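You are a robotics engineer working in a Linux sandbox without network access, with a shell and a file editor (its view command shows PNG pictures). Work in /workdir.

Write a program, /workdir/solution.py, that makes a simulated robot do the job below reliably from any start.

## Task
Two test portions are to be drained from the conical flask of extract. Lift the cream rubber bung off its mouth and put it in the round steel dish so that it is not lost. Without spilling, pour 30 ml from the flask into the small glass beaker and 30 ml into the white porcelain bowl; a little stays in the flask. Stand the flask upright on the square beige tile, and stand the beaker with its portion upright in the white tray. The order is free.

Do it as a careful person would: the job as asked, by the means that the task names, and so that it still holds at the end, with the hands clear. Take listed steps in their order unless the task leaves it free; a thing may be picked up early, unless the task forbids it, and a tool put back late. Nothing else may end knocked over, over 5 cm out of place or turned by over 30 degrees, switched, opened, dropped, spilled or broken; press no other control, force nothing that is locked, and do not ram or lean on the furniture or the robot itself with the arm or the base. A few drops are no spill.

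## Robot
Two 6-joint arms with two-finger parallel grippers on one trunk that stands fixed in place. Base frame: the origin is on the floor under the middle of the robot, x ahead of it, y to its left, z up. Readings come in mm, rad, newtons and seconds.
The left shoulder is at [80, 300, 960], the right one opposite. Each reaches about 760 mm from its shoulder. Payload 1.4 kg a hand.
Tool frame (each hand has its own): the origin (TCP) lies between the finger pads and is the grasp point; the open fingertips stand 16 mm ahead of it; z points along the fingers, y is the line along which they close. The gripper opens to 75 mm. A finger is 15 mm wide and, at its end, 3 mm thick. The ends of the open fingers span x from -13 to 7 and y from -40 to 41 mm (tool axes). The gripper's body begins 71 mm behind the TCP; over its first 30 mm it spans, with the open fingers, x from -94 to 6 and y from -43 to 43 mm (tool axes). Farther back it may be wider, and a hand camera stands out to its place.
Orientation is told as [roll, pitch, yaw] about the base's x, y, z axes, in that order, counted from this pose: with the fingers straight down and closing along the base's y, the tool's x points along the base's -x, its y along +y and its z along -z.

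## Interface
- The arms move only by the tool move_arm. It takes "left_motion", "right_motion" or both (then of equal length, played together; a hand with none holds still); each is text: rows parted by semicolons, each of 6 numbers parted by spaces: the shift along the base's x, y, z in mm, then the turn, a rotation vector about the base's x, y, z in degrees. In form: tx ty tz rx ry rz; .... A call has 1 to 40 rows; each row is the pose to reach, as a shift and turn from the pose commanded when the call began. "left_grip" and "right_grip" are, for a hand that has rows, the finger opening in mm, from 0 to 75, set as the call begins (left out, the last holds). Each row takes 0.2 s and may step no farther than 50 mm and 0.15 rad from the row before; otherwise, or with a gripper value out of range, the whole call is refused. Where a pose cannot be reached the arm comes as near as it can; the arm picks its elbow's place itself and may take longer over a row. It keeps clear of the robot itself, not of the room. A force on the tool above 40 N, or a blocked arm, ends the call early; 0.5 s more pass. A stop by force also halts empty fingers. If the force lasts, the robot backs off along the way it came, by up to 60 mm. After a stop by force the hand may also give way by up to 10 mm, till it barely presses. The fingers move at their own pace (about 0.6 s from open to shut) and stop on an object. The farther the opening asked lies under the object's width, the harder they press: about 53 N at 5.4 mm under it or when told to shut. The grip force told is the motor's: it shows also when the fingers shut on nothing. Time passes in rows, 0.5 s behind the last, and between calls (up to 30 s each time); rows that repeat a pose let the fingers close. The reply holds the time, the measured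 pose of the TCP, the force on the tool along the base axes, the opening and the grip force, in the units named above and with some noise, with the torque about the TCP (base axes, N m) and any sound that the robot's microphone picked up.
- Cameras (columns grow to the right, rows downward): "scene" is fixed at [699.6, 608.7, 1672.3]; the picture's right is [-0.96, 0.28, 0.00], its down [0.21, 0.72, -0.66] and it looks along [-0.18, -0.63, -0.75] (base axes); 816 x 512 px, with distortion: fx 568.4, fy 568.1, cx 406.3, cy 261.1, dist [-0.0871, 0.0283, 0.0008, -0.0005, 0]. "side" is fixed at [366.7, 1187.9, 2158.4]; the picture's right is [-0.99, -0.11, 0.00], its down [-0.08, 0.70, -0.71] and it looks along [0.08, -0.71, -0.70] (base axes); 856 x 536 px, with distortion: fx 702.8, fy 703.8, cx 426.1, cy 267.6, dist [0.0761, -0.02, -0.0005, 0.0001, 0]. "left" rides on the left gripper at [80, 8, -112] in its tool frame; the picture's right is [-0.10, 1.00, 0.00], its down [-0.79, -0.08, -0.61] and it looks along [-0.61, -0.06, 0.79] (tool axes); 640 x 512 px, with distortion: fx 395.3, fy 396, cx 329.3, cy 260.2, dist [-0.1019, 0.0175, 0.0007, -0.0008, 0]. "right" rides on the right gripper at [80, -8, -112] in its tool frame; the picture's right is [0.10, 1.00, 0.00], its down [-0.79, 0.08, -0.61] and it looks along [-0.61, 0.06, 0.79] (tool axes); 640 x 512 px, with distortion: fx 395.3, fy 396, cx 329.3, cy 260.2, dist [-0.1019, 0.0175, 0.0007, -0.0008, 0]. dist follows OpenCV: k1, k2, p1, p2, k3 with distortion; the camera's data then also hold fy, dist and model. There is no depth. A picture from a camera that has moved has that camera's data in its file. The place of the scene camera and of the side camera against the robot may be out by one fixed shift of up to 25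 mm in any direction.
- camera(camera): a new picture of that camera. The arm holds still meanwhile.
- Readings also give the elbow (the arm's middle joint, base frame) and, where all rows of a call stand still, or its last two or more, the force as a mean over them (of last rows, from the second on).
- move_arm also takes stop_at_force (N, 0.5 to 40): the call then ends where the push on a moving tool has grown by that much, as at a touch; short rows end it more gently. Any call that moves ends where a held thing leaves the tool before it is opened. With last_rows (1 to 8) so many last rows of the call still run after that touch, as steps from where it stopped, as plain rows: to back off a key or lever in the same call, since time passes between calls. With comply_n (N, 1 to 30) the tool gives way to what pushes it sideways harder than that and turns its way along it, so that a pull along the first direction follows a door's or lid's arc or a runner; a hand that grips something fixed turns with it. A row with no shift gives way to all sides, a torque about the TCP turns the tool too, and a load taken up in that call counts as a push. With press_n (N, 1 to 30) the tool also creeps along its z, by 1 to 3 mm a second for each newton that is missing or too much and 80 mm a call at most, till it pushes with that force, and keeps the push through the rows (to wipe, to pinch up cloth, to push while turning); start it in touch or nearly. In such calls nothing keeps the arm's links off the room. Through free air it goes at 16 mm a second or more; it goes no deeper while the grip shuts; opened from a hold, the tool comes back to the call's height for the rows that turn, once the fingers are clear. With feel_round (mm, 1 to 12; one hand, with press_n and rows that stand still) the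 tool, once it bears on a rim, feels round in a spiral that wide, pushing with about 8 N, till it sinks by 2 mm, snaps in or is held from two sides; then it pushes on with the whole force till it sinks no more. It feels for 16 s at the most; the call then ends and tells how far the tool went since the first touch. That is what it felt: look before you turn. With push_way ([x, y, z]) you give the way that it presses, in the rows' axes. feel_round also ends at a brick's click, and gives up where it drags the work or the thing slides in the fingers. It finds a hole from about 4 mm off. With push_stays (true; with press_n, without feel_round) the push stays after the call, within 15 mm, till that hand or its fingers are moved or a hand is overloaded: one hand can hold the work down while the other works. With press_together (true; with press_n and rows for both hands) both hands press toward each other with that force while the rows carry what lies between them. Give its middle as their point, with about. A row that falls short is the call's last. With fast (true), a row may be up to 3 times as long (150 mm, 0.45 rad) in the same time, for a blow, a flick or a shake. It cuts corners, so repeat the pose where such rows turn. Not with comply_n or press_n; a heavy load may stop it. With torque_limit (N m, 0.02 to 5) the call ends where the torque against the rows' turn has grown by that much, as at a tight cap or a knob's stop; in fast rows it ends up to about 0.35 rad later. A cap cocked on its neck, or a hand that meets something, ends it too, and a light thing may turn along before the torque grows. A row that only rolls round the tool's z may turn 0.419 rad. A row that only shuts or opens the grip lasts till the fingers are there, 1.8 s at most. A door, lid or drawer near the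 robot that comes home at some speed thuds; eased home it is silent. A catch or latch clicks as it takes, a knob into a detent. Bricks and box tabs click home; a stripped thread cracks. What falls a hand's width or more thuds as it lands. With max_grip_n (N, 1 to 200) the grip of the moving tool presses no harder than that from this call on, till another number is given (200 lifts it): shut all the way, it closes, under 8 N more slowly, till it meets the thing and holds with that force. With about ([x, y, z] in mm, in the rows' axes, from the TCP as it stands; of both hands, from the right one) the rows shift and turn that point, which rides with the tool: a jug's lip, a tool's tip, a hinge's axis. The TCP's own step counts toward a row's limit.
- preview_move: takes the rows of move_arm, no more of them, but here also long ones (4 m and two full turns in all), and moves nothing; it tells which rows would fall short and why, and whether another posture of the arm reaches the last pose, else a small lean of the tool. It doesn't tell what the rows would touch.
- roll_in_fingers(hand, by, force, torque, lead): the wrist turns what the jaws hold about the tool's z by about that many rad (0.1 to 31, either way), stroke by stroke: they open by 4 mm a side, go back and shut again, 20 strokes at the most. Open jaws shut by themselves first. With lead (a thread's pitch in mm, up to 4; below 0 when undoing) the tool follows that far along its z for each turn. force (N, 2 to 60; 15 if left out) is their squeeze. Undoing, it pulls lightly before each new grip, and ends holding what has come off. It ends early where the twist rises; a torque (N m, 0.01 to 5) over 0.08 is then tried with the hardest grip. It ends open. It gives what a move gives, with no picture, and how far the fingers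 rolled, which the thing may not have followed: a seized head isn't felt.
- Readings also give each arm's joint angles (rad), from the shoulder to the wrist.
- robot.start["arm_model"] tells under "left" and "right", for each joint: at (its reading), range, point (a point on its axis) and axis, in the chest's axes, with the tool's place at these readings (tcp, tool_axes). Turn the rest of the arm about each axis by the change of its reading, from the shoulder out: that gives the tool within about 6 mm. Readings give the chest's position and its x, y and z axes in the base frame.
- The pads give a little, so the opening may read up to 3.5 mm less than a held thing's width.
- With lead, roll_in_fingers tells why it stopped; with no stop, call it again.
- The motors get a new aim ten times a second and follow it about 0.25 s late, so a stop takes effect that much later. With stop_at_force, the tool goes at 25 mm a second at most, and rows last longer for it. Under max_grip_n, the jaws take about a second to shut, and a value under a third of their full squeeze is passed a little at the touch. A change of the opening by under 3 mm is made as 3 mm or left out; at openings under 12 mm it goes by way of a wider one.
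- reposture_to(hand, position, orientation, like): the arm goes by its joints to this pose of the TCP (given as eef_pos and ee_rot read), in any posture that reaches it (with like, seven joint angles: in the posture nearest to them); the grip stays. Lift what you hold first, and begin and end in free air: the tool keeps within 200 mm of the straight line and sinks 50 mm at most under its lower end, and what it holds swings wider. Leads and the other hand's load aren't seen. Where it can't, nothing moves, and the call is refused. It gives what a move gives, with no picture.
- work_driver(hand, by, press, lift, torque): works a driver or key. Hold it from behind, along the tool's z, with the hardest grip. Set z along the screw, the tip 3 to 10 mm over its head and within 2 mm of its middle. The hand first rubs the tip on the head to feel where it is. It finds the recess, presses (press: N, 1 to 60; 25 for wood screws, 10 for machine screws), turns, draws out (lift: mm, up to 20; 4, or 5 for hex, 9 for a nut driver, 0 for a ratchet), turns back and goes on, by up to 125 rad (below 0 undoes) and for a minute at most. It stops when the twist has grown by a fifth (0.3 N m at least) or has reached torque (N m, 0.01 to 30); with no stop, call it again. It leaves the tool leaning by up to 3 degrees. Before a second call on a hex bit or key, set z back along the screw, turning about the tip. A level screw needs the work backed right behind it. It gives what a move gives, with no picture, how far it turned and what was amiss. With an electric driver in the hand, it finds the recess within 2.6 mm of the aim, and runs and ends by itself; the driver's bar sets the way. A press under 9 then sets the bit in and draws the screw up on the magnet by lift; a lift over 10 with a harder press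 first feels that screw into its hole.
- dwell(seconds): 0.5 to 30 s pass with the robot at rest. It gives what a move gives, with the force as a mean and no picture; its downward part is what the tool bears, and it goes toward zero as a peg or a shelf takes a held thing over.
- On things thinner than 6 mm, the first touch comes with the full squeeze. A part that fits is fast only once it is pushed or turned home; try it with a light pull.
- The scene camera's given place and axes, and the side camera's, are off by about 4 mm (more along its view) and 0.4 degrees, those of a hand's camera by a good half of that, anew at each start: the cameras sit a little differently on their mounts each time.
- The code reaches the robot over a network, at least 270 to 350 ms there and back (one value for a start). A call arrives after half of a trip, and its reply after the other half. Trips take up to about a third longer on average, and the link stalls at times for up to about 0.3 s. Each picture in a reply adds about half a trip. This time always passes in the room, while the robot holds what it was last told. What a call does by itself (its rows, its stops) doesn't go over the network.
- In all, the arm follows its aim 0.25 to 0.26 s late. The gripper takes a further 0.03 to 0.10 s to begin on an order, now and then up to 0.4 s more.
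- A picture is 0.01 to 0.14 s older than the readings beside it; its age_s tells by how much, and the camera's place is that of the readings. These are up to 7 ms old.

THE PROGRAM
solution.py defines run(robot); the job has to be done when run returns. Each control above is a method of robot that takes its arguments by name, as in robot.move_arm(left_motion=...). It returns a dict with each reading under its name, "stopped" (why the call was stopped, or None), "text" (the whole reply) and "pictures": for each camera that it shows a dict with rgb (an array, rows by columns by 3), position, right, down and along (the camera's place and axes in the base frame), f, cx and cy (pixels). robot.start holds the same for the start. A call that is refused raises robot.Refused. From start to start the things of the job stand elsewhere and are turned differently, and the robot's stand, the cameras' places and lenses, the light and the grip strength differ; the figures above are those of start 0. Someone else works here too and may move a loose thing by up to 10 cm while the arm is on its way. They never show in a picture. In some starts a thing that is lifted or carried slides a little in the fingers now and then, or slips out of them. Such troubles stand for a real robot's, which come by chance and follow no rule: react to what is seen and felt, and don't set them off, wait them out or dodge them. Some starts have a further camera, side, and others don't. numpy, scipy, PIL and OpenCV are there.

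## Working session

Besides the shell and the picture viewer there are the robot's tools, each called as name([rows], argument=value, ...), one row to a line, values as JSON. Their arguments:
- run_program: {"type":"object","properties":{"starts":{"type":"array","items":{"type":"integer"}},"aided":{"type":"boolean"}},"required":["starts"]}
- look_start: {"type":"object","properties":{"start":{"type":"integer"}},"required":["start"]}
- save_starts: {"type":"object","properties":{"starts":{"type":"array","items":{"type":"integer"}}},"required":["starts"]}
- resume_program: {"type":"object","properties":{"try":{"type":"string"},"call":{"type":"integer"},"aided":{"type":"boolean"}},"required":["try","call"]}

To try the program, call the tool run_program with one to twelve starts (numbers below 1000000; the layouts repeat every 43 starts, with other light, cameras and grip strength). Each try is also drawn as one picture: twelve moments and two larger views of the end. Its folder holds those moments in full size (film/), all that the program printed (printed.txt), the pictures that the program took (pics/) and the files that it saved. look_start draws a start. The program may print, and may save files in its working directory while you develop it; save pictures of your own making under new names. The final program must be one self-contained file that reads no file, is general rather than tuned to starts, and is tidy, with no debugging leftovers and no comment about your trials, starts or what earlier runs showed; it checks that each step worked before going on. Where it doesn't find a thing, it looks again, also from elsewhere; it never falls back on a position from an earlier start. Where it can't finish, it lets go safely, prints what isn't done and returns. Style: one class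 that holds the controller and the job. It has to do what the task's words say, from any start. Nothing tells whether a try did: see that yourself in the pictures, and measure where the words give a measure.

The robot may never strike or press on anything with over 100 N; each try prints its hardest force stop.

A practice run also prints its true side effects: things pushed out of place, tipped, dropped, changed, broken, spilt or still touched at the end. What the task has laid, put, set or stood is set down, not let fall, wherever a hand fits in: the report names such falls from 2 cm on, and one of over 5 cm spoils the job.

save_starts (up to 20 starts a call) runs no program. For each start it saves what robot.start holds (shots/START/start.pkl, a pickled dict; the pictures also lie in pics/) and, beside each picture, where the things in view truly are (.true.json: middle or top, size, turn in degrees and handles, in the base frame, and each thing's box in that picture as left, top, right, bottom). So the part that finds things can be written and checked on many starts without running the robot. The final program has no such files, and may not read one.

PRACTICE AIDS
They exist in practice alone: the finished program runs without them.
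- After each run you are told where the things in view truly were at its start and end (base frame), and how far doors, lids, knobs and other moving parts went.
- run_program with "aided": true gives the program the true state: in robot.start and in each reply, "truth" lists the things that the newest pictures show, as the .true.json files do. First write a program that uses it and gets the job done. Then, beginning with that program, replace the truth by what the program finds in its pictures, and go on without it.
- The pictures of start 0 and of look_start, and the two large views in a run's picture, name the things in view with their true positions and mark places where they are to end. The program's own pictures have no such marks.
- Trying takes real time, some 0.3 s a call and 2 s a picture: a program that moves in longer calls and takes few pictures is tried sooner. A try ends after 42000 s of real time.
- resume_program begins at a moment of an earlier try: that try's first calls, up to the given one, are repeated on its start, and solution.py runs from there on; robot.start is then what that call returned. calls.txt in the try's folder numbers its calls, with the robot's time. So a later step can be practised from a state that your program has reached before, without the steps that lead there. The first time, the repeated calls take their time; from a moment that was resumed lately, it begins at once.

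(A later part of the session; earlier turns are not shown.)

View /workdir/view/a.png

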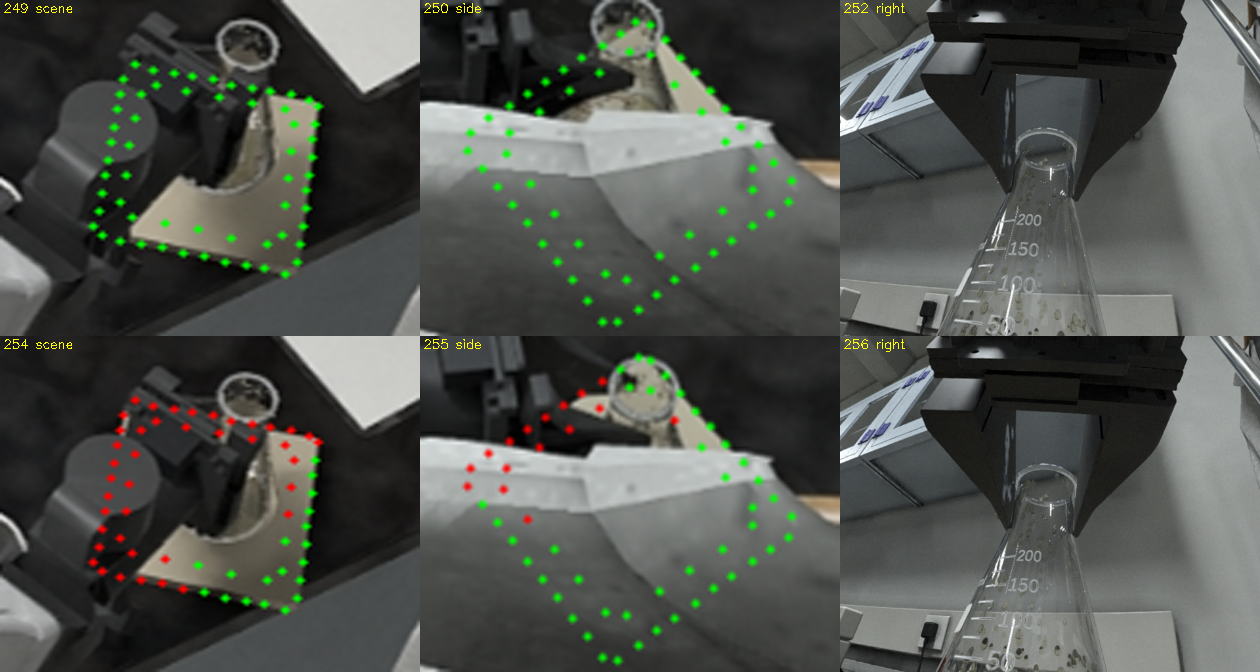

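```bash
cd /workdir && wc -l src/* solution.py && grep -n "def " src/p4_job* && grep -n "stays\|GONE" src/*
```

```text
   591 src/p1_head.py
   390 src/p2_see.py
   207 src/p3_move.py
   341 src/p4_job.py
   227 src/p5_pour.py
   160 src/p6_work.py
  1920 solution.py
  3836 total
4:    def spot(self, name):
12:    def stands_on(self, name):
15:    def seed(self, hand, point):
19:    def clear_path(self, hand, goals, margin, ignore=(), carried=None, slack=SLACK):
24:    def inspect(self, hand, name):
33:    def stays(self, name, *hands, covered=False):
39:    def look_again(self, name):
47:    def locate(self, hand, name):
74:    def grip_of(hold):
80:    def standoff(goal):
84:    def lifted(goal):
87:    def grasp_pose(self, name, heading, hold):
90:    def plan_grasp(self, hand, name, suits=None, ignore=(), least=7):
107:    def close_in(self, hand, name, way, mark):
118:    def reach_for(self, hand, name, suits):
133:    def nearer(self, hand):
144:    def pick(self, hand, name, suits=None):
179:    def check_hold(self, hand):
185:    def let_go(self, hand):
194:    def plan_stand(self, hand, name, grip, spots, ignore=()):
207:    def spots_on(self, support, name):
214:    def lower(self, hand, support, frame):
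218:        def goal(height):
234:    def stand(self, hand, support, spots=None):
249:    def set_down(self, hand):
260:    def over_dish(self, grip, axes, height):
266:    def plan_stow(self, hand, grip):
276:    def stow_bung(self, hand):
301:    def attempt(step):
308:    def carry(self, hand, name, deliver, suits=None):
322:    def shows_bung(self, views):
330:    def check_stand(self, hand, name):
src/p1_head.py:43:GONE, ASTRAY = 0.15, 12.0
src/p1_head.py:90:# The elbow stays bent by this much (rad), lest it snap through.
src/p4_job.py:33:    def stays(self, name, *hands, covered=False):
src/p4_job.py:36:        shows = name is None or covered or self.presence(views, name)[0] > GONE
src/p4_job.py:108:        """Ease the open fingers round a thing from its standoff, as long as the mark stays in place."""
src/p4_job.py:110:            if not self.stays(mark, hand):
src/p4_job.py:122:            if self.presence(self.inspect(hand, name), mark)[0] > GONE:
src/p4_job.py:147:        What only the fingertips reach stays just clear of the bench, to be set down nearer by.
src/p4_job.py:221:        if not self.stays(support, *HANDS):
src/p4_job.py:224:        if self.stays(support, hand):
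src/p4_job.py:282:            if not (arrived and self.stays("dish", *HANDS)):
src/p4_job.py:286:            if not self.stays("dish", hand, covered=True):
src/p5_pour.py:76:        stayed = self.stays(plan.vessel, *HANDS, covered=covered)
```

```bash
cd /workdir && cat src/p4_job*
```

```text
    # ------------------------------------------------------------ picking and placing

    def spot(self, name):
        """The middle of a thing's foot; None stands for the bench."""
        if name is None:
            return UP * self.bench()
        if name == "bung" and self.capped:
            return self.spot("flask") + UP * FLASK_HEIGHT
        return self.where(name)[:3, 3]

    def stands_on(self, name):
        return "flask" if name == "bung" and self.capped else self.support[name]

    def seed(self, hand, point):
        """Joint angles from which to solve for a pose near a point."""
        return np.array([self.heading(hand, point), 0.9, 1.6, -0.3, np.pi / 2, 0.0])

    def clear_path(self, hand, goals, margin, ignore=(), carried=None, slack=SLACK):
        """Whether an arm reaches a row of poses and keeps a margin to all else, the other arm aside."""
        path = self.solve_all(hand, goals, self.seed(hand, goals[0][:3, 3]), slack)
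        return path is not None and self.room(hand, path, ("arm", *ignore), carried) >= margin

    def inspect(self, hand, name):
        """Look at a thing from close by, if the hand can get there."""
        top = self.spot(name) + UP * BULK[name][-1][1]
        point = top - UP * 0.6 * (top[2] - self.bench())
        for distance, elevation in ((280, 38), (330, 30), (330, 48), (400, 30), (480, 25)):
            if self.travel(hand, self.vantage(hand, point, distance, elevation * DEG), margin=30):
                break
        return self.look(hand)

    def stays(self, name, *hands, covered=False):
        """Look; whether a thing is seen where it stood or, if a hand covers it, at least nowhere else."""
        before, views = self.spot(name), self.look(*hands)
        shows = name is None or covered or self.presence(views, name)[0] > GONE
        return shows and np.linalg.norm(self.spot(name) - before) < ASTRAY

    def look_again(self, name):
        """Take both arms out of the way, and look all over the bench for a thing that has been moved."""
        for hand in HANDS:
            self.withdraw(hand)
        views = self.look(*HANDS)
        if self.find(views, name, WORK_AREA, max(self.presence(views, name)[0] + 0.15, SEEN[name])):
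            self.fuse(views, [name])

    def locate(self, hand, name):
        """Look for a thing that has left the hand, on whatever it may have come to stand; gives views of it."""
        places = {None: around(self.spot(name), 260)}
        for support in ("dish", "flask", "tile") if name == "bung" else ("tile", "tray"):
            places[support] = around(self.spot(support), 18 if support == "flask" else 1.7 * BULK[support][0][0])
        self.unsure.add(name)
        views = self.inspect(hand, name)
        for _ in range(2):
            leads = []
            for support, area in places.items():
                self.support[name] = support
                leads.append((*self.search(views, name, area), support))
            for score, spot, _, support in sorted(leads, key=lambda lead: -lead[0]):
                if score < 0.75 * SEEN[name]:
                    break
                self.support[name] = support
                self.put(name, spot, 0, 5)
                views = self.inspect(hand, name)
                if self.find(views, name, around(spot, 15), SEEN[name]):
                    self.fuse(views, [name])
                    return views
            self.withdraw(hand)
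            views = self.look(*HANDS)
        self.support[name] = None
        raise RuntimeError(f"the {name} is not to be seen standing anywhere")

    @staticmethod
    def grip_of(hold):
        """The pose that a thing has in the tool's frame when it is taken with this hold."""
        height, short, dip = hold
        return np.linalg.inv(backed(pose(UP * height, pointing(0, dip * DEG)), short))

    @staticmethod
    def standoff(goal):
        return shifted(backed(goal, 62), UP * 12)

    @staticmethod
    def lifted(goal):
        return shifted(backed(goal, 8), UP * 40)

    def grasp_pose(self, name, heading, hold):
        return pose(self.spot(name), UP * heading) @ np.linalg.inv(self.grip_of(hold))

    def plan_grasp(self, hand, name, suits=None, ignore=(), least=7):
        """A way (heading, hold) for a hand to take a thing, or None; suits tells which grips will do."""
        ignore = [name, *ignore] + ["flask"] * (self.stands_on(name) == "flask")
        verdicts = {}
        for margin in sorted({14, 7, least}, reverse=True):
            turns = (0, -15, 15, -30, 30, -45, 45, -60, 60) if margin >= 7 else (0, -5, 5, -10, 10, -20, 20, -30, 30)
            for turn in turns:
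                for hold in GRASPS[name].holds:
                    heading = self.heading(hand, self.spot(name)) + turn * DEG
                    goal = self.grasp_pose(name, heading, hold)
                    stops = [backed(goal, 7 - margin), backed(goal, 30), self.standoff(goal), self.lifted(goal)]
                    if verdicts.get(hold, True) and self.clear_path(hand, stops, margin, ignore):
                        verdicts[hold] = suits is None or suits(self.grip_of(hold))
                        if verdicts[hold]:
                            return heading, hold
        return None

    def close_in(self, hand, name, way, mark):
        """Ease the open fingers round a thing from its standoff, as long as the mark stays in place."""
        for distance in (20, 0, None):
            if not self.stays(mark, hand):
                return False
            goals = [backed(self.grasp_pose(name, *way), short) for short in range(4)]
            goal = next((goal for goal in goals if self.solve(hand, goal) is not None), goals[0])
            if distance is not None and not self.straight(hand, backed(goal, distance)):
                return False
        return self.settle(hand, goal) < 5

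    def reach_for(self, hand, name, suits):
        """Bring the open fingers round a thing, following it if it is moved meanwhile."""
        mark = "flask" if self.stands_on(name) == "flask" else name
        for _ in range(4):
            if self.presence(self.inspect(hand, name), mark)[0] > GONE:
                way = self.plan_grasp(hand, name, suits, least=2)
                if way is None:
                    return False
                if self.travel(hand, self.standoff(self.grasp_pose(name, *way))):
                    if self.close_in(hand, name, way, mark):
                        return True
                    self.straight(hand, self.standoff(self.tool(hand)))
            self.look_again(mark)
        return False

    def nearer(self, hand):
        """A pose for the held thing a little nearer to the arm than it stood, or None if there is no room."""
        arm = self.arms[hand]
        for distance in (35, 25, 15):
            frame = arm.origin[1] @ pose([-distance, 0, 0])
            goal = frame @ np.linalg.inv(arm.grip)
            if (self.clear_path(hand, [goal], 6, ["bench"])
                    and self.clear_path(hand, [self.standoff(goal)], 6, (), (None, None))):
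                return frame
        return None

    def pick(self, hand, name, suits=None):
        """Take a thing and lift it a little; suits tells which grips will do for what follows.

        What only the fingertips reach stays just clear of the bench, to be set down nearer by.
        """
        arm, grasp = self.arms[hand], GRASPS[name]
        if self.opening(hand) < 70:
            self.grip(hand, 75)
        if not self.reach_for(hand, name, suits):
            return False
        width = self.grip(hand, 0, grasp.force)
        tool, spot, support = self.tool(hand), self.spot(name), self.stands_on(name)
        grip = np.linalg.inv(tool) @ pose(spot, UP * np.arctan2(tool[1, 2], tool[0, 2]))
        grip[1, 3] -= apply(grip, UP * np.linalg.inv(grip)[2, 3])[1]
        if not well_gripped(name, grip, width, support == "flask"):
            self.let_go(hand)
            raise InterruptedError(f"the fingers missed the {name}")
        arm.held, arm.grip, arm.origin = name, grip, (support, tool @ grip)
        self.capped = self.capped and name != "bung"
        self.restart(name, grip, [1.5, 0.4, 1.5, 1e-3, 0.02, 0.01])
        self.follow(hand, [self.angles(hand)] * 4, weight=0.8 * grasp.weight, rest=0)
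        nearer = None if support or firm(grip) else self.nearer(hand)
        raised = self.lifted(tool) if nearer is None else shifted(backed(tool, 5), UP * 18)
        if not self.straight(hand, raised, speed=6, weight=grasp.weight):
            self.straight(hand, tool, speed=3, weight=0.0)
            self.release(hand, support)
            self.let_go(hand)
            raise InterruptedError(f"the {name} did not come up freely")
        if nearer is not None:
            arm.origin = None, nearer
            raise InterruptedError(f"only the fingertips reach the {name}")
        self.look(hand)
        self.check_hold(hand)
        return True

    def check_hold(self, hand):
        """Break off the step if the held thing no longer sits in the fingers as it was taken."""
        arm = self.arms[hand]
        if slippage(arm.grip, self.in_hand(arm.held)) > 1:
            raise InterruptedError(f"the {arm.held} slid in the fingers")

    def let_go(self, hand):
        """Open the fingers and draw them away from what they held; shut on nothing, they draw away first."""
        shut = self.opening(hand) < SHUT
        if not shut:
            self.grip(hand, 75)
        self.straight(hand, self.standoff(self.tool(hand)))
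        if shut:
            self.grip(hand, 75)

    def plan_stand(self, hand, name, grip, spots, ignore=()):
        """A pose on one of the spots in which a thing with this grip can be stood, or None."""
        for margin in (14, 7):
            for spot in spots:
                for turn in (0, -15, 15, -30, 30, -45, 45):
                    frame = pose(spot, UP * (self.heading(hand, spot) + turn * DEG))
                    goal = frame @ np.linalg.inv(grip)
                    empty = [backed(goal, -4), self.standoff(goal)]
                    if (self.clear_path(hand, empty, margin, [name, *ignore], (None, None))
                            and self.clear_path(hand, [self.lifted(goal)], margin, ignore, (name, grip))):
                        return frame
        return None

    def spots_on(self, support, name):
        """Places for a thing well inside the tile or the tray, the middle first."""
        frame = self.where(support)
        slack = np.array(HALF_SIDES[support]) - BULK[name][0][0] - (14 if support == "tile" else 28)
        grid = [np.array([a, b]) * slack for a in (0, -0.5, 0.5, -1, 1) for b in (0, -0.5, 0.5, -1, 1)]
        return [apply(frame, np.r_[offset, FLOORS[support]]) for offset in sorted(grid, key=np.linalg.norm)]

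    def lower(self, hand, support, frame):
        """Ease the held thing down into a pose on a support and let go of it there, unless that moves."""
        name, base = self.arms[hand].held, self.spot(support)

        def goal(height):
            return shifted(frame, self.spot(support) - base + UP * height) @ np.linalg.inv(self.in_hand(name))

        if not self.stays(support, *HANDS):
            return False
        self.straight(hand, goal(9), speed=6)
        if self.stays(support, hand):
            self.settle(hand, goal(5), within=2)
            self.straight(hand, goal(-3), speed=1.5, weight=0.0)
            if self.spot(name)[2] - frame[2, 3] < 12:
                self.release(hand, support)
                self.let_go(hand)
                return True
        self.straight(hand, self.lifted(self.tool(hand)), speed=6, weight=0.85 * GRASPS[name].weight)
        return False

    def stand(self, hand, support, spots=None):
        """Stand the held thing upright on the tile or the tray, or else on one of some spots of the bench."""
        name = self.arms[hand].held
        for _ in range(4):
            places = self.spots_on(support, name) if spots is None else spots
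            frame = self.plan_stand(hand, name, self.in_hand(name), places)
            if frame is None:
                return False
            arrived = self.travel(hand, self.lifted(frame @ np.linalg.inv(self.in_hand(name))))
            if arrived and self.lower(hand, support, frame):
                return True
            if support:
                self.look_again(support)
        return False

    def set_down(self, hand):
        """Put whatever a hand holds back where it was taken from, or else where it belongs."""
        arm = self.arms[hand]
        if arm.held == "bung":
            return self.stow_bung(hand)
        support, frame = arm.origin
        if np.linalg.norm(self.spot(arm.held) - frame[:3, 3]) < 60 and self.lower(hand, support, frame):
            return True
        return (self.stand(hand, support, [frame[:3, 3]]) or self.stand(hand, GOALS[arm.held])
                or self.stand(hand, None, self.free_spots(arm.held, self.look(*HANDS))))

    def over_dish(self, grip, axes, height):
        """The tool's pose that has the bung's lowest point at a height over the middle of the dish."""
        balls = moved_balls(pose(turn=axes) @ grip, thing_balls("bung"))
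        ahead = 4 * rotation(UP * np.arctan2(axes[1, 2], axes[0, 2]))[:, 0]
        return pose(self.spot("dish") + ahead + UP * (height - (balls[:, 2] - balls[:, 3]).min()), axes)

    def plan_stow(self, hand, grip):
        """Tool axes with which a hand can reach into the dish with the bung, or None."""
        for turn in (0, -20, 20, -40, 40):
            for dip in (46, 54, 62, 72):
                axes = pointing(self.heading(hand, self.spot("dish")) + turn * DEG, dip * DEG)
                goals = [self.over_dish(grip, axes, height) for height in (12, 65)]
                if self.clear_path(hand, goals, 9, ["dish"], (None, None)):
                    return axes
        return None

    def stow_bung(self, hand):
        """Set the held bung down in the dish."""
        grip = self.in_hand("bung")
        for _ in range(4):
            axes = self.plan_stow(hand, grip)
            arrived = axes is not None and self.travel(hand, self.over_dish(grip, axes, 65))
            if not (arrived and self.stays("dish", *HANDS)):
                self.look_again("dish")
                continue
            self.straight(hand, self.over_dish(grip, axes, 26))
            if not self.stays("dish", hand, covered=True):
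                self.straight(hand, shifted(self.tool(hand), UP * 40))
                self.look_again("dish")
                continue
            self.settle(hand, self.over_dish(grip, axes, 16))
            self.straight(hand, self.over_dish(grip, axes, 5), speed=2, weight=0.0)
            above = shifted(self.tool(hand), UP * 65)
            self.release(hand, "dish")
            self.grip(hand, 48)
            self.straight(hand, above)
            self.grip(hand, 75)
            return True
        return False

    @staticmethod
    def attempt(step):
        """Do a step as far as it goes; a thing that slips ends it."""
        try:
            step()
        except InterruptedError as trouble:
            print(f"{trouble}; taking it anew")

    def carry(self, hand, name, deliver, suits=None):
        """Try to pick a thing up and deliver it. Either way the hand ends empty and the thing is seen to stand."""
        arm, other = self.arms[hand], HANDS[hand == "left"]
        self.withdraw(other)
        self.attempt(lambda: self.pick(hand, name, suits) and deliver())
        if arm.held:
            self.withdraw(other)
            self.attempt(lambda: self.set_down(hand))
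        if arm.held:
            raise RuntimeError(f"found no way to set the {name} down")
        if self.opening(hand) < 70:
            self.let_go(hand)
        self.check_stand(hand, "flask" if name == "bung" and self.capped else name)

    def shows_bung(self, views):
        """Whether the pictures bear out the flask with the bung on it as well as without."""
        shares = {}
        for capped in (not self.capped, self.capped):
            self.capped = capped
            shares[capped] = self.presence(views, "flask")[0]
        return shares[True] > shares[False] - 0.04

    def check_stand(self, hand, name):
        """Make sure where a thing stands after it was handled. The flask may have lost its bung meanwhile."""
        stoppered = name == "flask" and self.capped
        views = [] if name in self.unsure else self.inspect(hand, name)
        if not views or self.presence(views, name)[0] < SEEN[name] - 0.12:
            self.capped = self.capped and not stoppered
            views = self.locate(hand, name)
        if stoppered:
            self.capped = self.shows_bung(views)
            if not self.capped:
                self.put("bung", self.spot(name), 0, 5)
                self.locate(hand, "bung")
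```

```bash
cd /workdir && cat src/p2_see.py
```

```text
class Job:
    """The controller and the job."""

    def __init__(self, robot):
        self.robot = robot
        self.reply = robot.start
        self.arms = {hand: make_arm(robot.start, hand) for hand in HANDS}
        self.fixed = [camera for camera in robot.start["pictures"] if camera not in HANDS]
        self.random = np.random.default_rng(0)
        self.capped = True
        self.cast = {}
        self.anchor = {}
        self.support = dict.fromkeys(BULK)
        self.unsure = set(STANDING)
        self.portions = dict.fromkeys(("beaker", "bowl"), 0.0)
        self.due = list(self.portions)
        self.brink = FIRST_TILT
        self.highest_fall = 12.0

        spreads = {"bench": [3], "stand": [12] * 3}
        spreads.update({camera: [3, 3, 6] + [0.006] * 3 for camera in self.fixed})
        for hand in HANDS:
            spreads[hand + " joints"] = np.array([1.2, 2, 2, 2.5, 2.5, 3]) * DEG
            spreads[hand] = [3] * 3 + [0.004] * 3
        spreads.update({name: [1] * 6 for name in BULK})
        ends = np.cumsum([len(spread) for spread in spreads.values()])
        self.slot = {key: np.arange(end - len(spreads[key]), end) for key, end in zip(spreads, ends)}
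        self.state = np.zeros(ends[-1])
        self.covariance = np.diag(np.concatenate(list(spreads.values())) ** 2.0)
        for hand in HANDS:
            tool, points, axes = chain(self.arms[hand], self.readings(hand))
            slope = np.zeros((3, len(self.state)))
            slope[:, self.slot[hand + " joints"]] = np.cross(axes, tool[:3, 3] - points).T
            self.pin(slope, 3.5)

    # ------------------------------------------------------------ the estimate

    def readings(self, hand):
        return np.array(self.reply[hand + "_joint angles"], float)[JOINTS]

    def opening(self, hand):
        return self.reply[hand + "_grip_width"]

    def angles(self, hand, state=None):
        """The arm's joint angles, corrected for the errors of their readings."""
        return self.readings(hand) + (self.state if state is None else state)[self.slot[hand + " joints"]]

    def offset(self, key, state=None):
        """The estimated error of a camera, a hand or a thing, as a small pose."""
        error = (self.state if state is None else state)[self.slot[key]]
        return pose(error[:3], error[3:])

    def tool(self, hand, state=None):
        """The pose that the tool truly has."""
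        return chain(self.arms[hand], self.angles(hand, state))[0] @ self.offset(hand, state)

    def holder(self, name):
        return next((hand for hand in HANDS if self.arms[hand].held == name), None)

    def in_hand(self, name, state=None):
        """The pose of a held thing in the tool's frame."""
        return self.offset(name, state) @ self.anchor[name]

    def bench(self, state=None):
        return BENCH + (self.state if state is None else state)[self.slot["bench"][0]]

    def where(self, name, state=None):
        """The pose of a thing, whose origin is the middle of its foot."""
        state = self.state if state is None else state
        if self.holder(name):
            return self.tool(self.holder(name), state) @ self.in_hand(name, state)
        height = self.bench(state) + FLOORS[self.support[name]]
        return pose(UP * height) @ self.anchor[name] @ self.offset(name, state)

    def eye(self, view, state=None):
        state = self.state if state is None else state
        if view.camera in HANDS:
            return self.tool(view.camera, state) @ view.nudge @ self.arms[view.camera].mount
        return shifted(view.frame, state[self.slot["stand"]]) @ self.offset(view.camera, state)

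    def relative(self, view, name, state=None):
        """The pose of a thing in a camera's frame."""
        return np.linalg.inv(self.eye(view, state)) @ self.where(name, state)

    def sensitivity(self, view, name):
        """How a thing's pose in a camera's frame moves with the state (a 6 x n matrix)."""
        holder = self.holder(name)
        keys = {name, view.camera, view.camera + " joints" if view.camera in HANDS else "stand"}
        keys |= {holder, holder + " joints"} if holder else {"bench"}
        undo = np.linalg.inv(self.relative(view, name))
        slope = np.zeros((6, len(self.state)))
        for index in np.concatenate([self.slot[key] for key in keys]):
            state = self.state.copy()
            state[index] += 1e-3
            slope[:, index] = gap(self.relative(view, name, state) @ undo, np.eye(4)) / 1e-3
        return slope

    def loosen(self, key, spread):
        self.covariance[self.slot[key], self.slot[key]] += np.square(spread)

    def pin(self, slope, spread):
        """Take in that some combinations of the state are right to within spread."""
        shared = slope @ self.covariance
        self.covariance -= shared.T @ np.linalg.solve(shared @ slope.T + spread ** 2 * np.eye(len(slope)), shared)

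    def restart(self, name, anchor, spread):
        """Begin a thing's estimate anew."""
        slot = self.slot[name]
        self.anchor[name] = anchor
        self.state[slot] = self.covariance[slot] = self.covariance[:, slot] = 0
        self.loosen(name, spread)

    def put(self, name, spot, yaw, spread):
        """Begin the estimate of a thing that stands upright at spot."""
        turn = 0.05 if name in HALF_SIDES else 1e-3
        self.restart(name, pose([*spot[:2], 0], UP * yaw), [spread, spread, 0.3, 1e-3, 1e-3, turn])

    # ------------------------------------------------------------ seeing

    def arm_balls(self, hand, angles=None):
        tool, points, _ = chain(self.arms[hand], self.angles(hand) if angles is None else angles)
        return np.vstack([moved_balls(tool @ self.offset(hand), hand_balls(self.opening(hand))), link_balls(points)])

    def take_view(self, camera):
        """A new picture, with a mask of what the robot does not hide."""
        picture = self.robot.camera(camera=camera)["pictures"][camera]
        rgb = np.ascontiguousarray(picture["rgb"][..., :3])
        grey = cv2.cvtColor(rgb, cv2.COLOR_RGB2GRAY).astype(np.float32)
        view = SimpleNamespace(
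            camera=camera, rgb=rgb, grey=cv2.GaussianBlur(grey, (0, 0), 0.7), shade=np.log(grey + 15),
            frame=camera_pose(picture), focal=(picture["f"], picture.get("fy", picture["f"])),
            centre=(picture["cx"], picture["cy"]), distortion=picture.get("dist", [0] * 4))
        if camera in HANDS:
            arm = self.arms[camera]
            tool = chain(arm, self.readings(camera))[0]
            view.nudge = np.linalg.inv(tool) @ view.frame @ np.linalg.inv(arm.told_mount)

        view.colours = np.log(cv2.GaussianBlur(rgb.astype(np.float32), (0, 0), 1) + 15)
        red, green, blue = cv2.split(view.colours)
        yellowness = (red + green) / 2 - blue
        lit = (grey >= np.percentile(grey, 70)) & (rgb.max(2) < 250)
        self.cast.setdefault(camera, np.median(yellowness[lit]) if lit.any() else 0.0)
        view.yellowness = yellowness - self.cast[camera]
        view.brightness = green - np.percentile(green, 97)
        view.tints = tints(view.brightness, view.yellowness)

        hidden = np.zeros(grey.shape, np.uint8)
        undo = np.linalg.inv(self.eye(view))
        for hand in HANDS:
            if hand == camera:
                to_camera = np.linalg.inv(self.arms[hand].mount)
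                shapes = [finger_points(self.opening(hand), side) for side in (1, -1)]
                shapes.append(np.array([[x, y, z] for x, z in ((4, -61), (0, -100)) for y in (-55, 55)]))
                for shape in shapes:
                    hull = cv2.convexHull(project(view, apply(to_camera, shape)).astype(np.int32))
                    cv2.fillConvexPoly(hidden, hull, 1)
                    cv2.polylines(hidden, [hull], True, 1, 16)
                continue
            for *centre, radius in moved_balls(undo, self.arm_balls(hand)):
                if centre[2] > 60:
                    pixel = project(view, np.array(centre))
                    size = (radius + 15) * view.focal[0] / centre[2]
                    cv2.circle(hidden, (int(pixel[0]), int(pixel[1])), int(size), 1, -1)
        view.clear = np.pad(1 - hidden[4:-4, 4:-4], 4).astype(np.float32)
        return view

    def bench_only(self, view):
        """A view in which the opaque things count as hidden, so that only what lies between them shows."""
        clear = view.clear.copy()
        for name in ("tray", "tile", "bowl", "dish"):
            (radius, height), boxy = BULK[name][0], name in HALF_SIDES
            rim = (rectangle(HALF_SIDES[name], height, 0, 0, 2) if boxy else ring(radius, height, 0))[:, :3]
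            foot = rim * [1, 1, 0] * (1 if boxy else 0.7)
            points = apply(self.relative(view, name), np.vstack([rim, foot]))
            if points[:, 2].min() > 40:
                hull = cv2.convexHull(project(view, points).astype(np.int32))
                cv2.fillConvexPoly(clear, hull, 0)
                cv2.polylines(clear, [hull], True, 0, 4)
        return SimpleNamespace(**{**vars(view), "clear": clear})

    def fit_for(self, views, name):
        """The views as they serve to look for a thing; a bung on the bench may have rolled against others."""
        astray = name == "bung" and not self.support[name] and not self.holder(name)
        return [self.bench_only(view) for view in views] if astray else views

    def looks(self, name, frame):
        """The contour that a thing now has, for a pose in a camera's frame."""
        if name == "flask":
            filled = not (self.holder(name) or self.support[name] or any(self.portions.values()))
        else:
            filled = self.portions.get(name, 0) > 8
        return contour(name, np.linalg.inv(frame)[:3, 3], self.capped, filled, self.holder(name) or self.support[name])

    def outline(self, view, name, frame):
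        return trace(view, self.looks(name, frame), frame)

    def check_mount(self, view):
        """Correct a hand camera's place on its tool by the fingers that it sees."""
        arm, rows = self.arms[view.camera], finger_contour(self.opening(view.camera))
        whole = SimpleNamespace(**{**vars(view), "clear": np.ones_like(view.clear)})
        prior = np.diag(np.array([1.3, 1.3, 2.7, 0.003, 0.003, 0.003]) ** -2.0)
        error = np.zeros(6)
        for reach in (16, 12, 9, 7, 5, 4, 3, 3):
            frame = pose(error[:3], error[3:]) @ np.linalg.inv(arm.mount)
            weight, pull = contour_pull(whole, *trace(view, rows, frame), reach, 0)
            error += np.linalg.solve(weight + prior, pull - prior @ error)
        if error @ prior @ error < 30:
            arm.mount = arm.mount @ np.linalg.inv(pose(error[:3], error[3:]))

    def backing(self, view, name, state=None):
        """The supported and the visible share of a thing's contour at its estimated place."""
        points, normals, kinds = self.outline(view, name, self.relative(view, name, state))
        return np.ravel(evidence(view, points[None], normals, kinds, 1.5))

    def align(self, sights):
        """The likely change of state that lays contours best over their pictures, by random search."""
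        values, vectors = np.linalg.eigh(self.covariance)
        root = vectors * np.sqrt(np.maximum(values, 0))
        best, width = np.zeros(len(self.state)), 1.0
        for _ in range(6):
            draws = self.random.normal(size=(700, len(best))) * np.linspace(0, 1.4, 700)[:, None] ** 0.3
            changes = width * draws @ root.T
            score, blur = 0, 0
            for view, name, slope in sights:
                points, normals, kinds = self.outline(view, name, self.relative(view, name, self.state + best))
                placings = drift(points, changes @ slope.T)
                scatter = np.linalg.norm(placings[:, 0, :2].std(0))
                score = score + evidence(view, placings, normals, kinds, max(1.5, 0.35 * scatter))[0]
                blur = max(blur, scatter)
            best = best + changes[np.argmax(score)]
            if blur < 2.5:
                break
            width *= 0.45
        return best

    def fuse(self, views, names):
        """Refine the estimate by the contours of some things in some pictures; whether any bore them out."""
        sights = [(view, name, self.sensitivity(view, name)) for view in views for name in sorted(names)
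                  if self.backing(view, name)[1] > 0.1]
        if not sights:
            return False
        change = self.align(sights)
        shares = [self.backing(view, name, self.state + change) for view, name, _ in sights]
        sights = [sight for sight, (supported, visible) in zip(sights, shares)
                  if visible >= 0.2 and supported >= 0.3 * visible]
        if not sights:
            return False
        prior = np.linalg.inv(self.covariance)
        fault = np.diag([0.4 ** 2] * 3 + [0.003 ** 2] * 3)
        for reach in (5, 4, 3, 2.5, 2.5):
            weight, pull = prior.copy(), np.zeros(len(change))
            for view, name, slope in sights:
                frame = self.relative(view, name, self.state + change)
                local, tug = contour_pull(view, *self.outline(view, name, frame), reach, frame[:3, 3])
                temper = np.linalg.inv(np.eye(6) + local @ fault)
                centred = np.vstack([slope[:3] + np.cross(slope[3:].T, frame[:3, 3]).T, slope[3:]])
                weight += centred.T @ temper @ local @ centred
                pull += centred.T @ temper @ (tug + local @ centred @ change)
            change = np.linalg.solve(weight, pull)
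        covariance = np.linalg.inv(weight)
        self.state, self.covariance = self.state + change, (covariance + covariance.T) / 2
        return True

    def scan(self, views, name, spots, yaw, slack):
        """Score each of many spots as the place of a standing thing, over several pictures."""
        height = self.bench() + FLOORS[self.support[name]]
        middle = spots.mean(0)
        supported, visible = np.zeros((2, len(spots)))
        for view in views:
            undo = np.linalg.inv(self.eye(view))
            points, normals, kinds = self.outline(view, name, undo @ pose([*middle, height], UP * yaw))
            for first in range(0, len(spots), 8000):
                part = slice(first, first + 8000)
                placings = (points + ((spots[part] - middle) @ undo[:3, :2].T)[:, None]).astype(np.float32)
                shares = evidence(view, placings, normals, kinds, slack)
                supported[part] += shares[0]
                visible[part] += shares[1]
        return supported / (visible + 0.15)

    def search(self, views, name, area):
        """The best place for a thing within an area: (score, spot, yaw)."""
        views, boxy = self.fit_for(views, name), name in HALF_SIDES
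        step = 8.0 if boxy else 3.0
        yaws = np.arange(0, 180 if name == "tray" else 90, 6) * DEG if boxy else [0.0]
        spots = np.stack(np.meshgrid(*(np.arange(*span, step) for span in area)), -1).reshape(-1, 2)
        for other in set(self.anchor) - self.unsure - {name}:
            distances = footprint_distance(other, self.where(other), spots)
            if other == self.support[name]:
                spots = spots[distances < -12]
            elif not self.holder(other) and self.support[other] != name and not self.support[name]:
                spots = spots[distances > BULK[name][0][0] - 12]
        if not len(spots):
            return 0.0, None, None
        scores = np.array([self.scan(views, name, spots, yaw, step * 0.8) for yaw in yaws])
        nearby = np.stack(np.meshgrid(*[np.linspace(-step, step, 9)] * 2), -1).reshape(-1, 2)
        found = []
        for _ in range(4):
            turn, index = np.unravel_index(scores.argmax(), scores.shape)
            for yaw in yaws[turn] + np.arange(-4.5, 5, 1.5) * DEG if boxy else yaws:
                fine = self.scan(views, name, spots[index] + nearby, yaw, 2.0 if boxy else 1.5)
                found.append((fine.max(), spots[index] + nearby[fine.argmax()], yaw))
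            scores[:, np.linalg.norm(spots - spots[index], axis=1) < 25] = -1
        return max(found, key=lambda entry: entry[0])

    def find(self, views, name, area, least):
        """Take the best place in an area for a thing, if its score is above least."""
        score, spot, yaw = self.search(views, name, area)
        if score > least:
            self.put(name, spot, yaw, 50)
            self.unsure.discard(name)
            for view in sorted(views, key=lambda view: -self.backing(view, name)[0])[:1]:
                middle, slope = self.relative(view, name)[:3, 3], self.sensitivity(view, name)
                ray = middle / np.linalg.norm(middle)
                self.pin(np.cross(ray, slope[:3].T + np.cross(slope[3:].T, middle)).T, 2.5)
        return score > least

    def discover(self, views):
        """Find the things that are still missing, laying each picture on those that are known."""
        aligned = []
        for view in views:
            if self.fuse([view], set(STANDING) - self.unsure) or view.camera in self.fixed:
                aligned.append(view)
            least = 0.68 if len(aligned) < 2 else 0.45 if view is views[-1] else 0.62
            found = [name for name in STANDING
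                     if name in self.unsure and aligned and self.find(aligned, name, WORK_AREA, least)]
            for earlier in aligned:
                self.fuse([earlier], found)

    def presence(self, views, name):
        """How far the pictures bear out a thing's estimated place, and how much of it they show."""
        supported, visible = sum(self.backing(view, name) for view in self.fit_for(views, name))
        return supported / (visible + 0.15), visible

    def slides(self, view, name):
        """Poses that a held thing may have slid or turned to in the fingers, by its hand's picture."""
        to_camera = np.linalg.inv(view.nudge @ self.arms[view.camera].mount)
        moves = np.array([[ahead, 0, -down] for ahead in np.arange(-10, 11, 2.5) for down in np.arange(-6, 38, 1.5)])
        least, found = max(self.presence([view], name)[0] + 0.1, 0.3), []
        for turns in np.split(np.arange(-45, 46, 3), [5, 12, 19, 26]):
            options = []
            for turn in turns * DEG:
                grip = pose(turn=[0, turn, 0]) @ self.in_hand(name)
                frame = to_camera @ grip
                points, normals, kinds = self.outline(view, name, frame)
                supported, visible = evidence(view, points + (moves @ frame[:3, :3].T)[:, None], normals, kinds, 1.5)
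                scores = supported / (visible + 0.15) - 0.2 * abs(turn) - 0.005 * np.abs(moves[:, 0])
                options.append((scores.max(), grip @ pose(moves[scores.argmax()])))
            score, grip = max(options, key=lambda option: option[0])
            if score > least:
                found.append(grip)
        return found

    def follow_held(self, views, name):
        """Fit a held thing to the pictures, where it was or where it may have slid to, whichever they bear out best."""
        self.loosen(name, [0.8, 0.1, 0.4, 0, 0.015, 0.004])
        own = [view for view in views if view.camera == self.holder(name)]
        grips = [grip for view in own for grip in self.slides(view, name)]
        before, start, outcomes = self.in_hand(name), (self.state, self.covariance, self.anchor[name]), []
        for grip in [None] + grips:
            self.state, self.covariance, self.anchor[name] = (part.copy() for part in start)
            if grip is not None:
                self.restart(name, grip, [3, 0.5, 2, 0.01, 0.05, 0.015])
            self.fuse(own, [name])
            self.fuse([view for view in views if view.camera != self.holder(name)], [name])
            present, slid = self.presence(views, name)[0], slippage(before, self.in_hand(name))
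            if grip is None or present > 0.42:
                outcomes.append((present - min(0.06 * slid, 0.1), self.state, self.covariance, self.anchor[name]))
        _, self.state, self.covariance, self.anchor[name] = max(outcomes, key=lambda outcome: outcome[0])

    def look(self, *hands):
        """Look with the fixed cameras and the given hands, and follow whatever has moved; gives the views."""
        views = [self.take_view(camera) for camera in self.fixed + list(hands)]
        known = [name for name in self.anchor if name not in self.unsure]
        standing = [name for name in known if not self.holder(name)]
        for name in standing:
            self.loosen(name, [0.5, 0.5, 0, 0, 0, 0.002 * (name in HALF_SIDES)])
        for camera in self.fixed:
            self.loosen(camera, [0.3] * 3 + [3e-4] * 3)
        for view in views:
            self.fuse([view], standing)
        for name in set(known) - set(standing) - {"bung"}:
            self.follow_held(views, name)
        for name in standing:
            present, visible = self.presence(views, name)
            if visible > 0.4 and present < 0.55:
                if self.find(views, name, around(self.spot(name), 125), max(present + 0.25, 0.45, SEEN[name])):
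                    for view in views:
                        self.fuse([view], [name])
        return views
```

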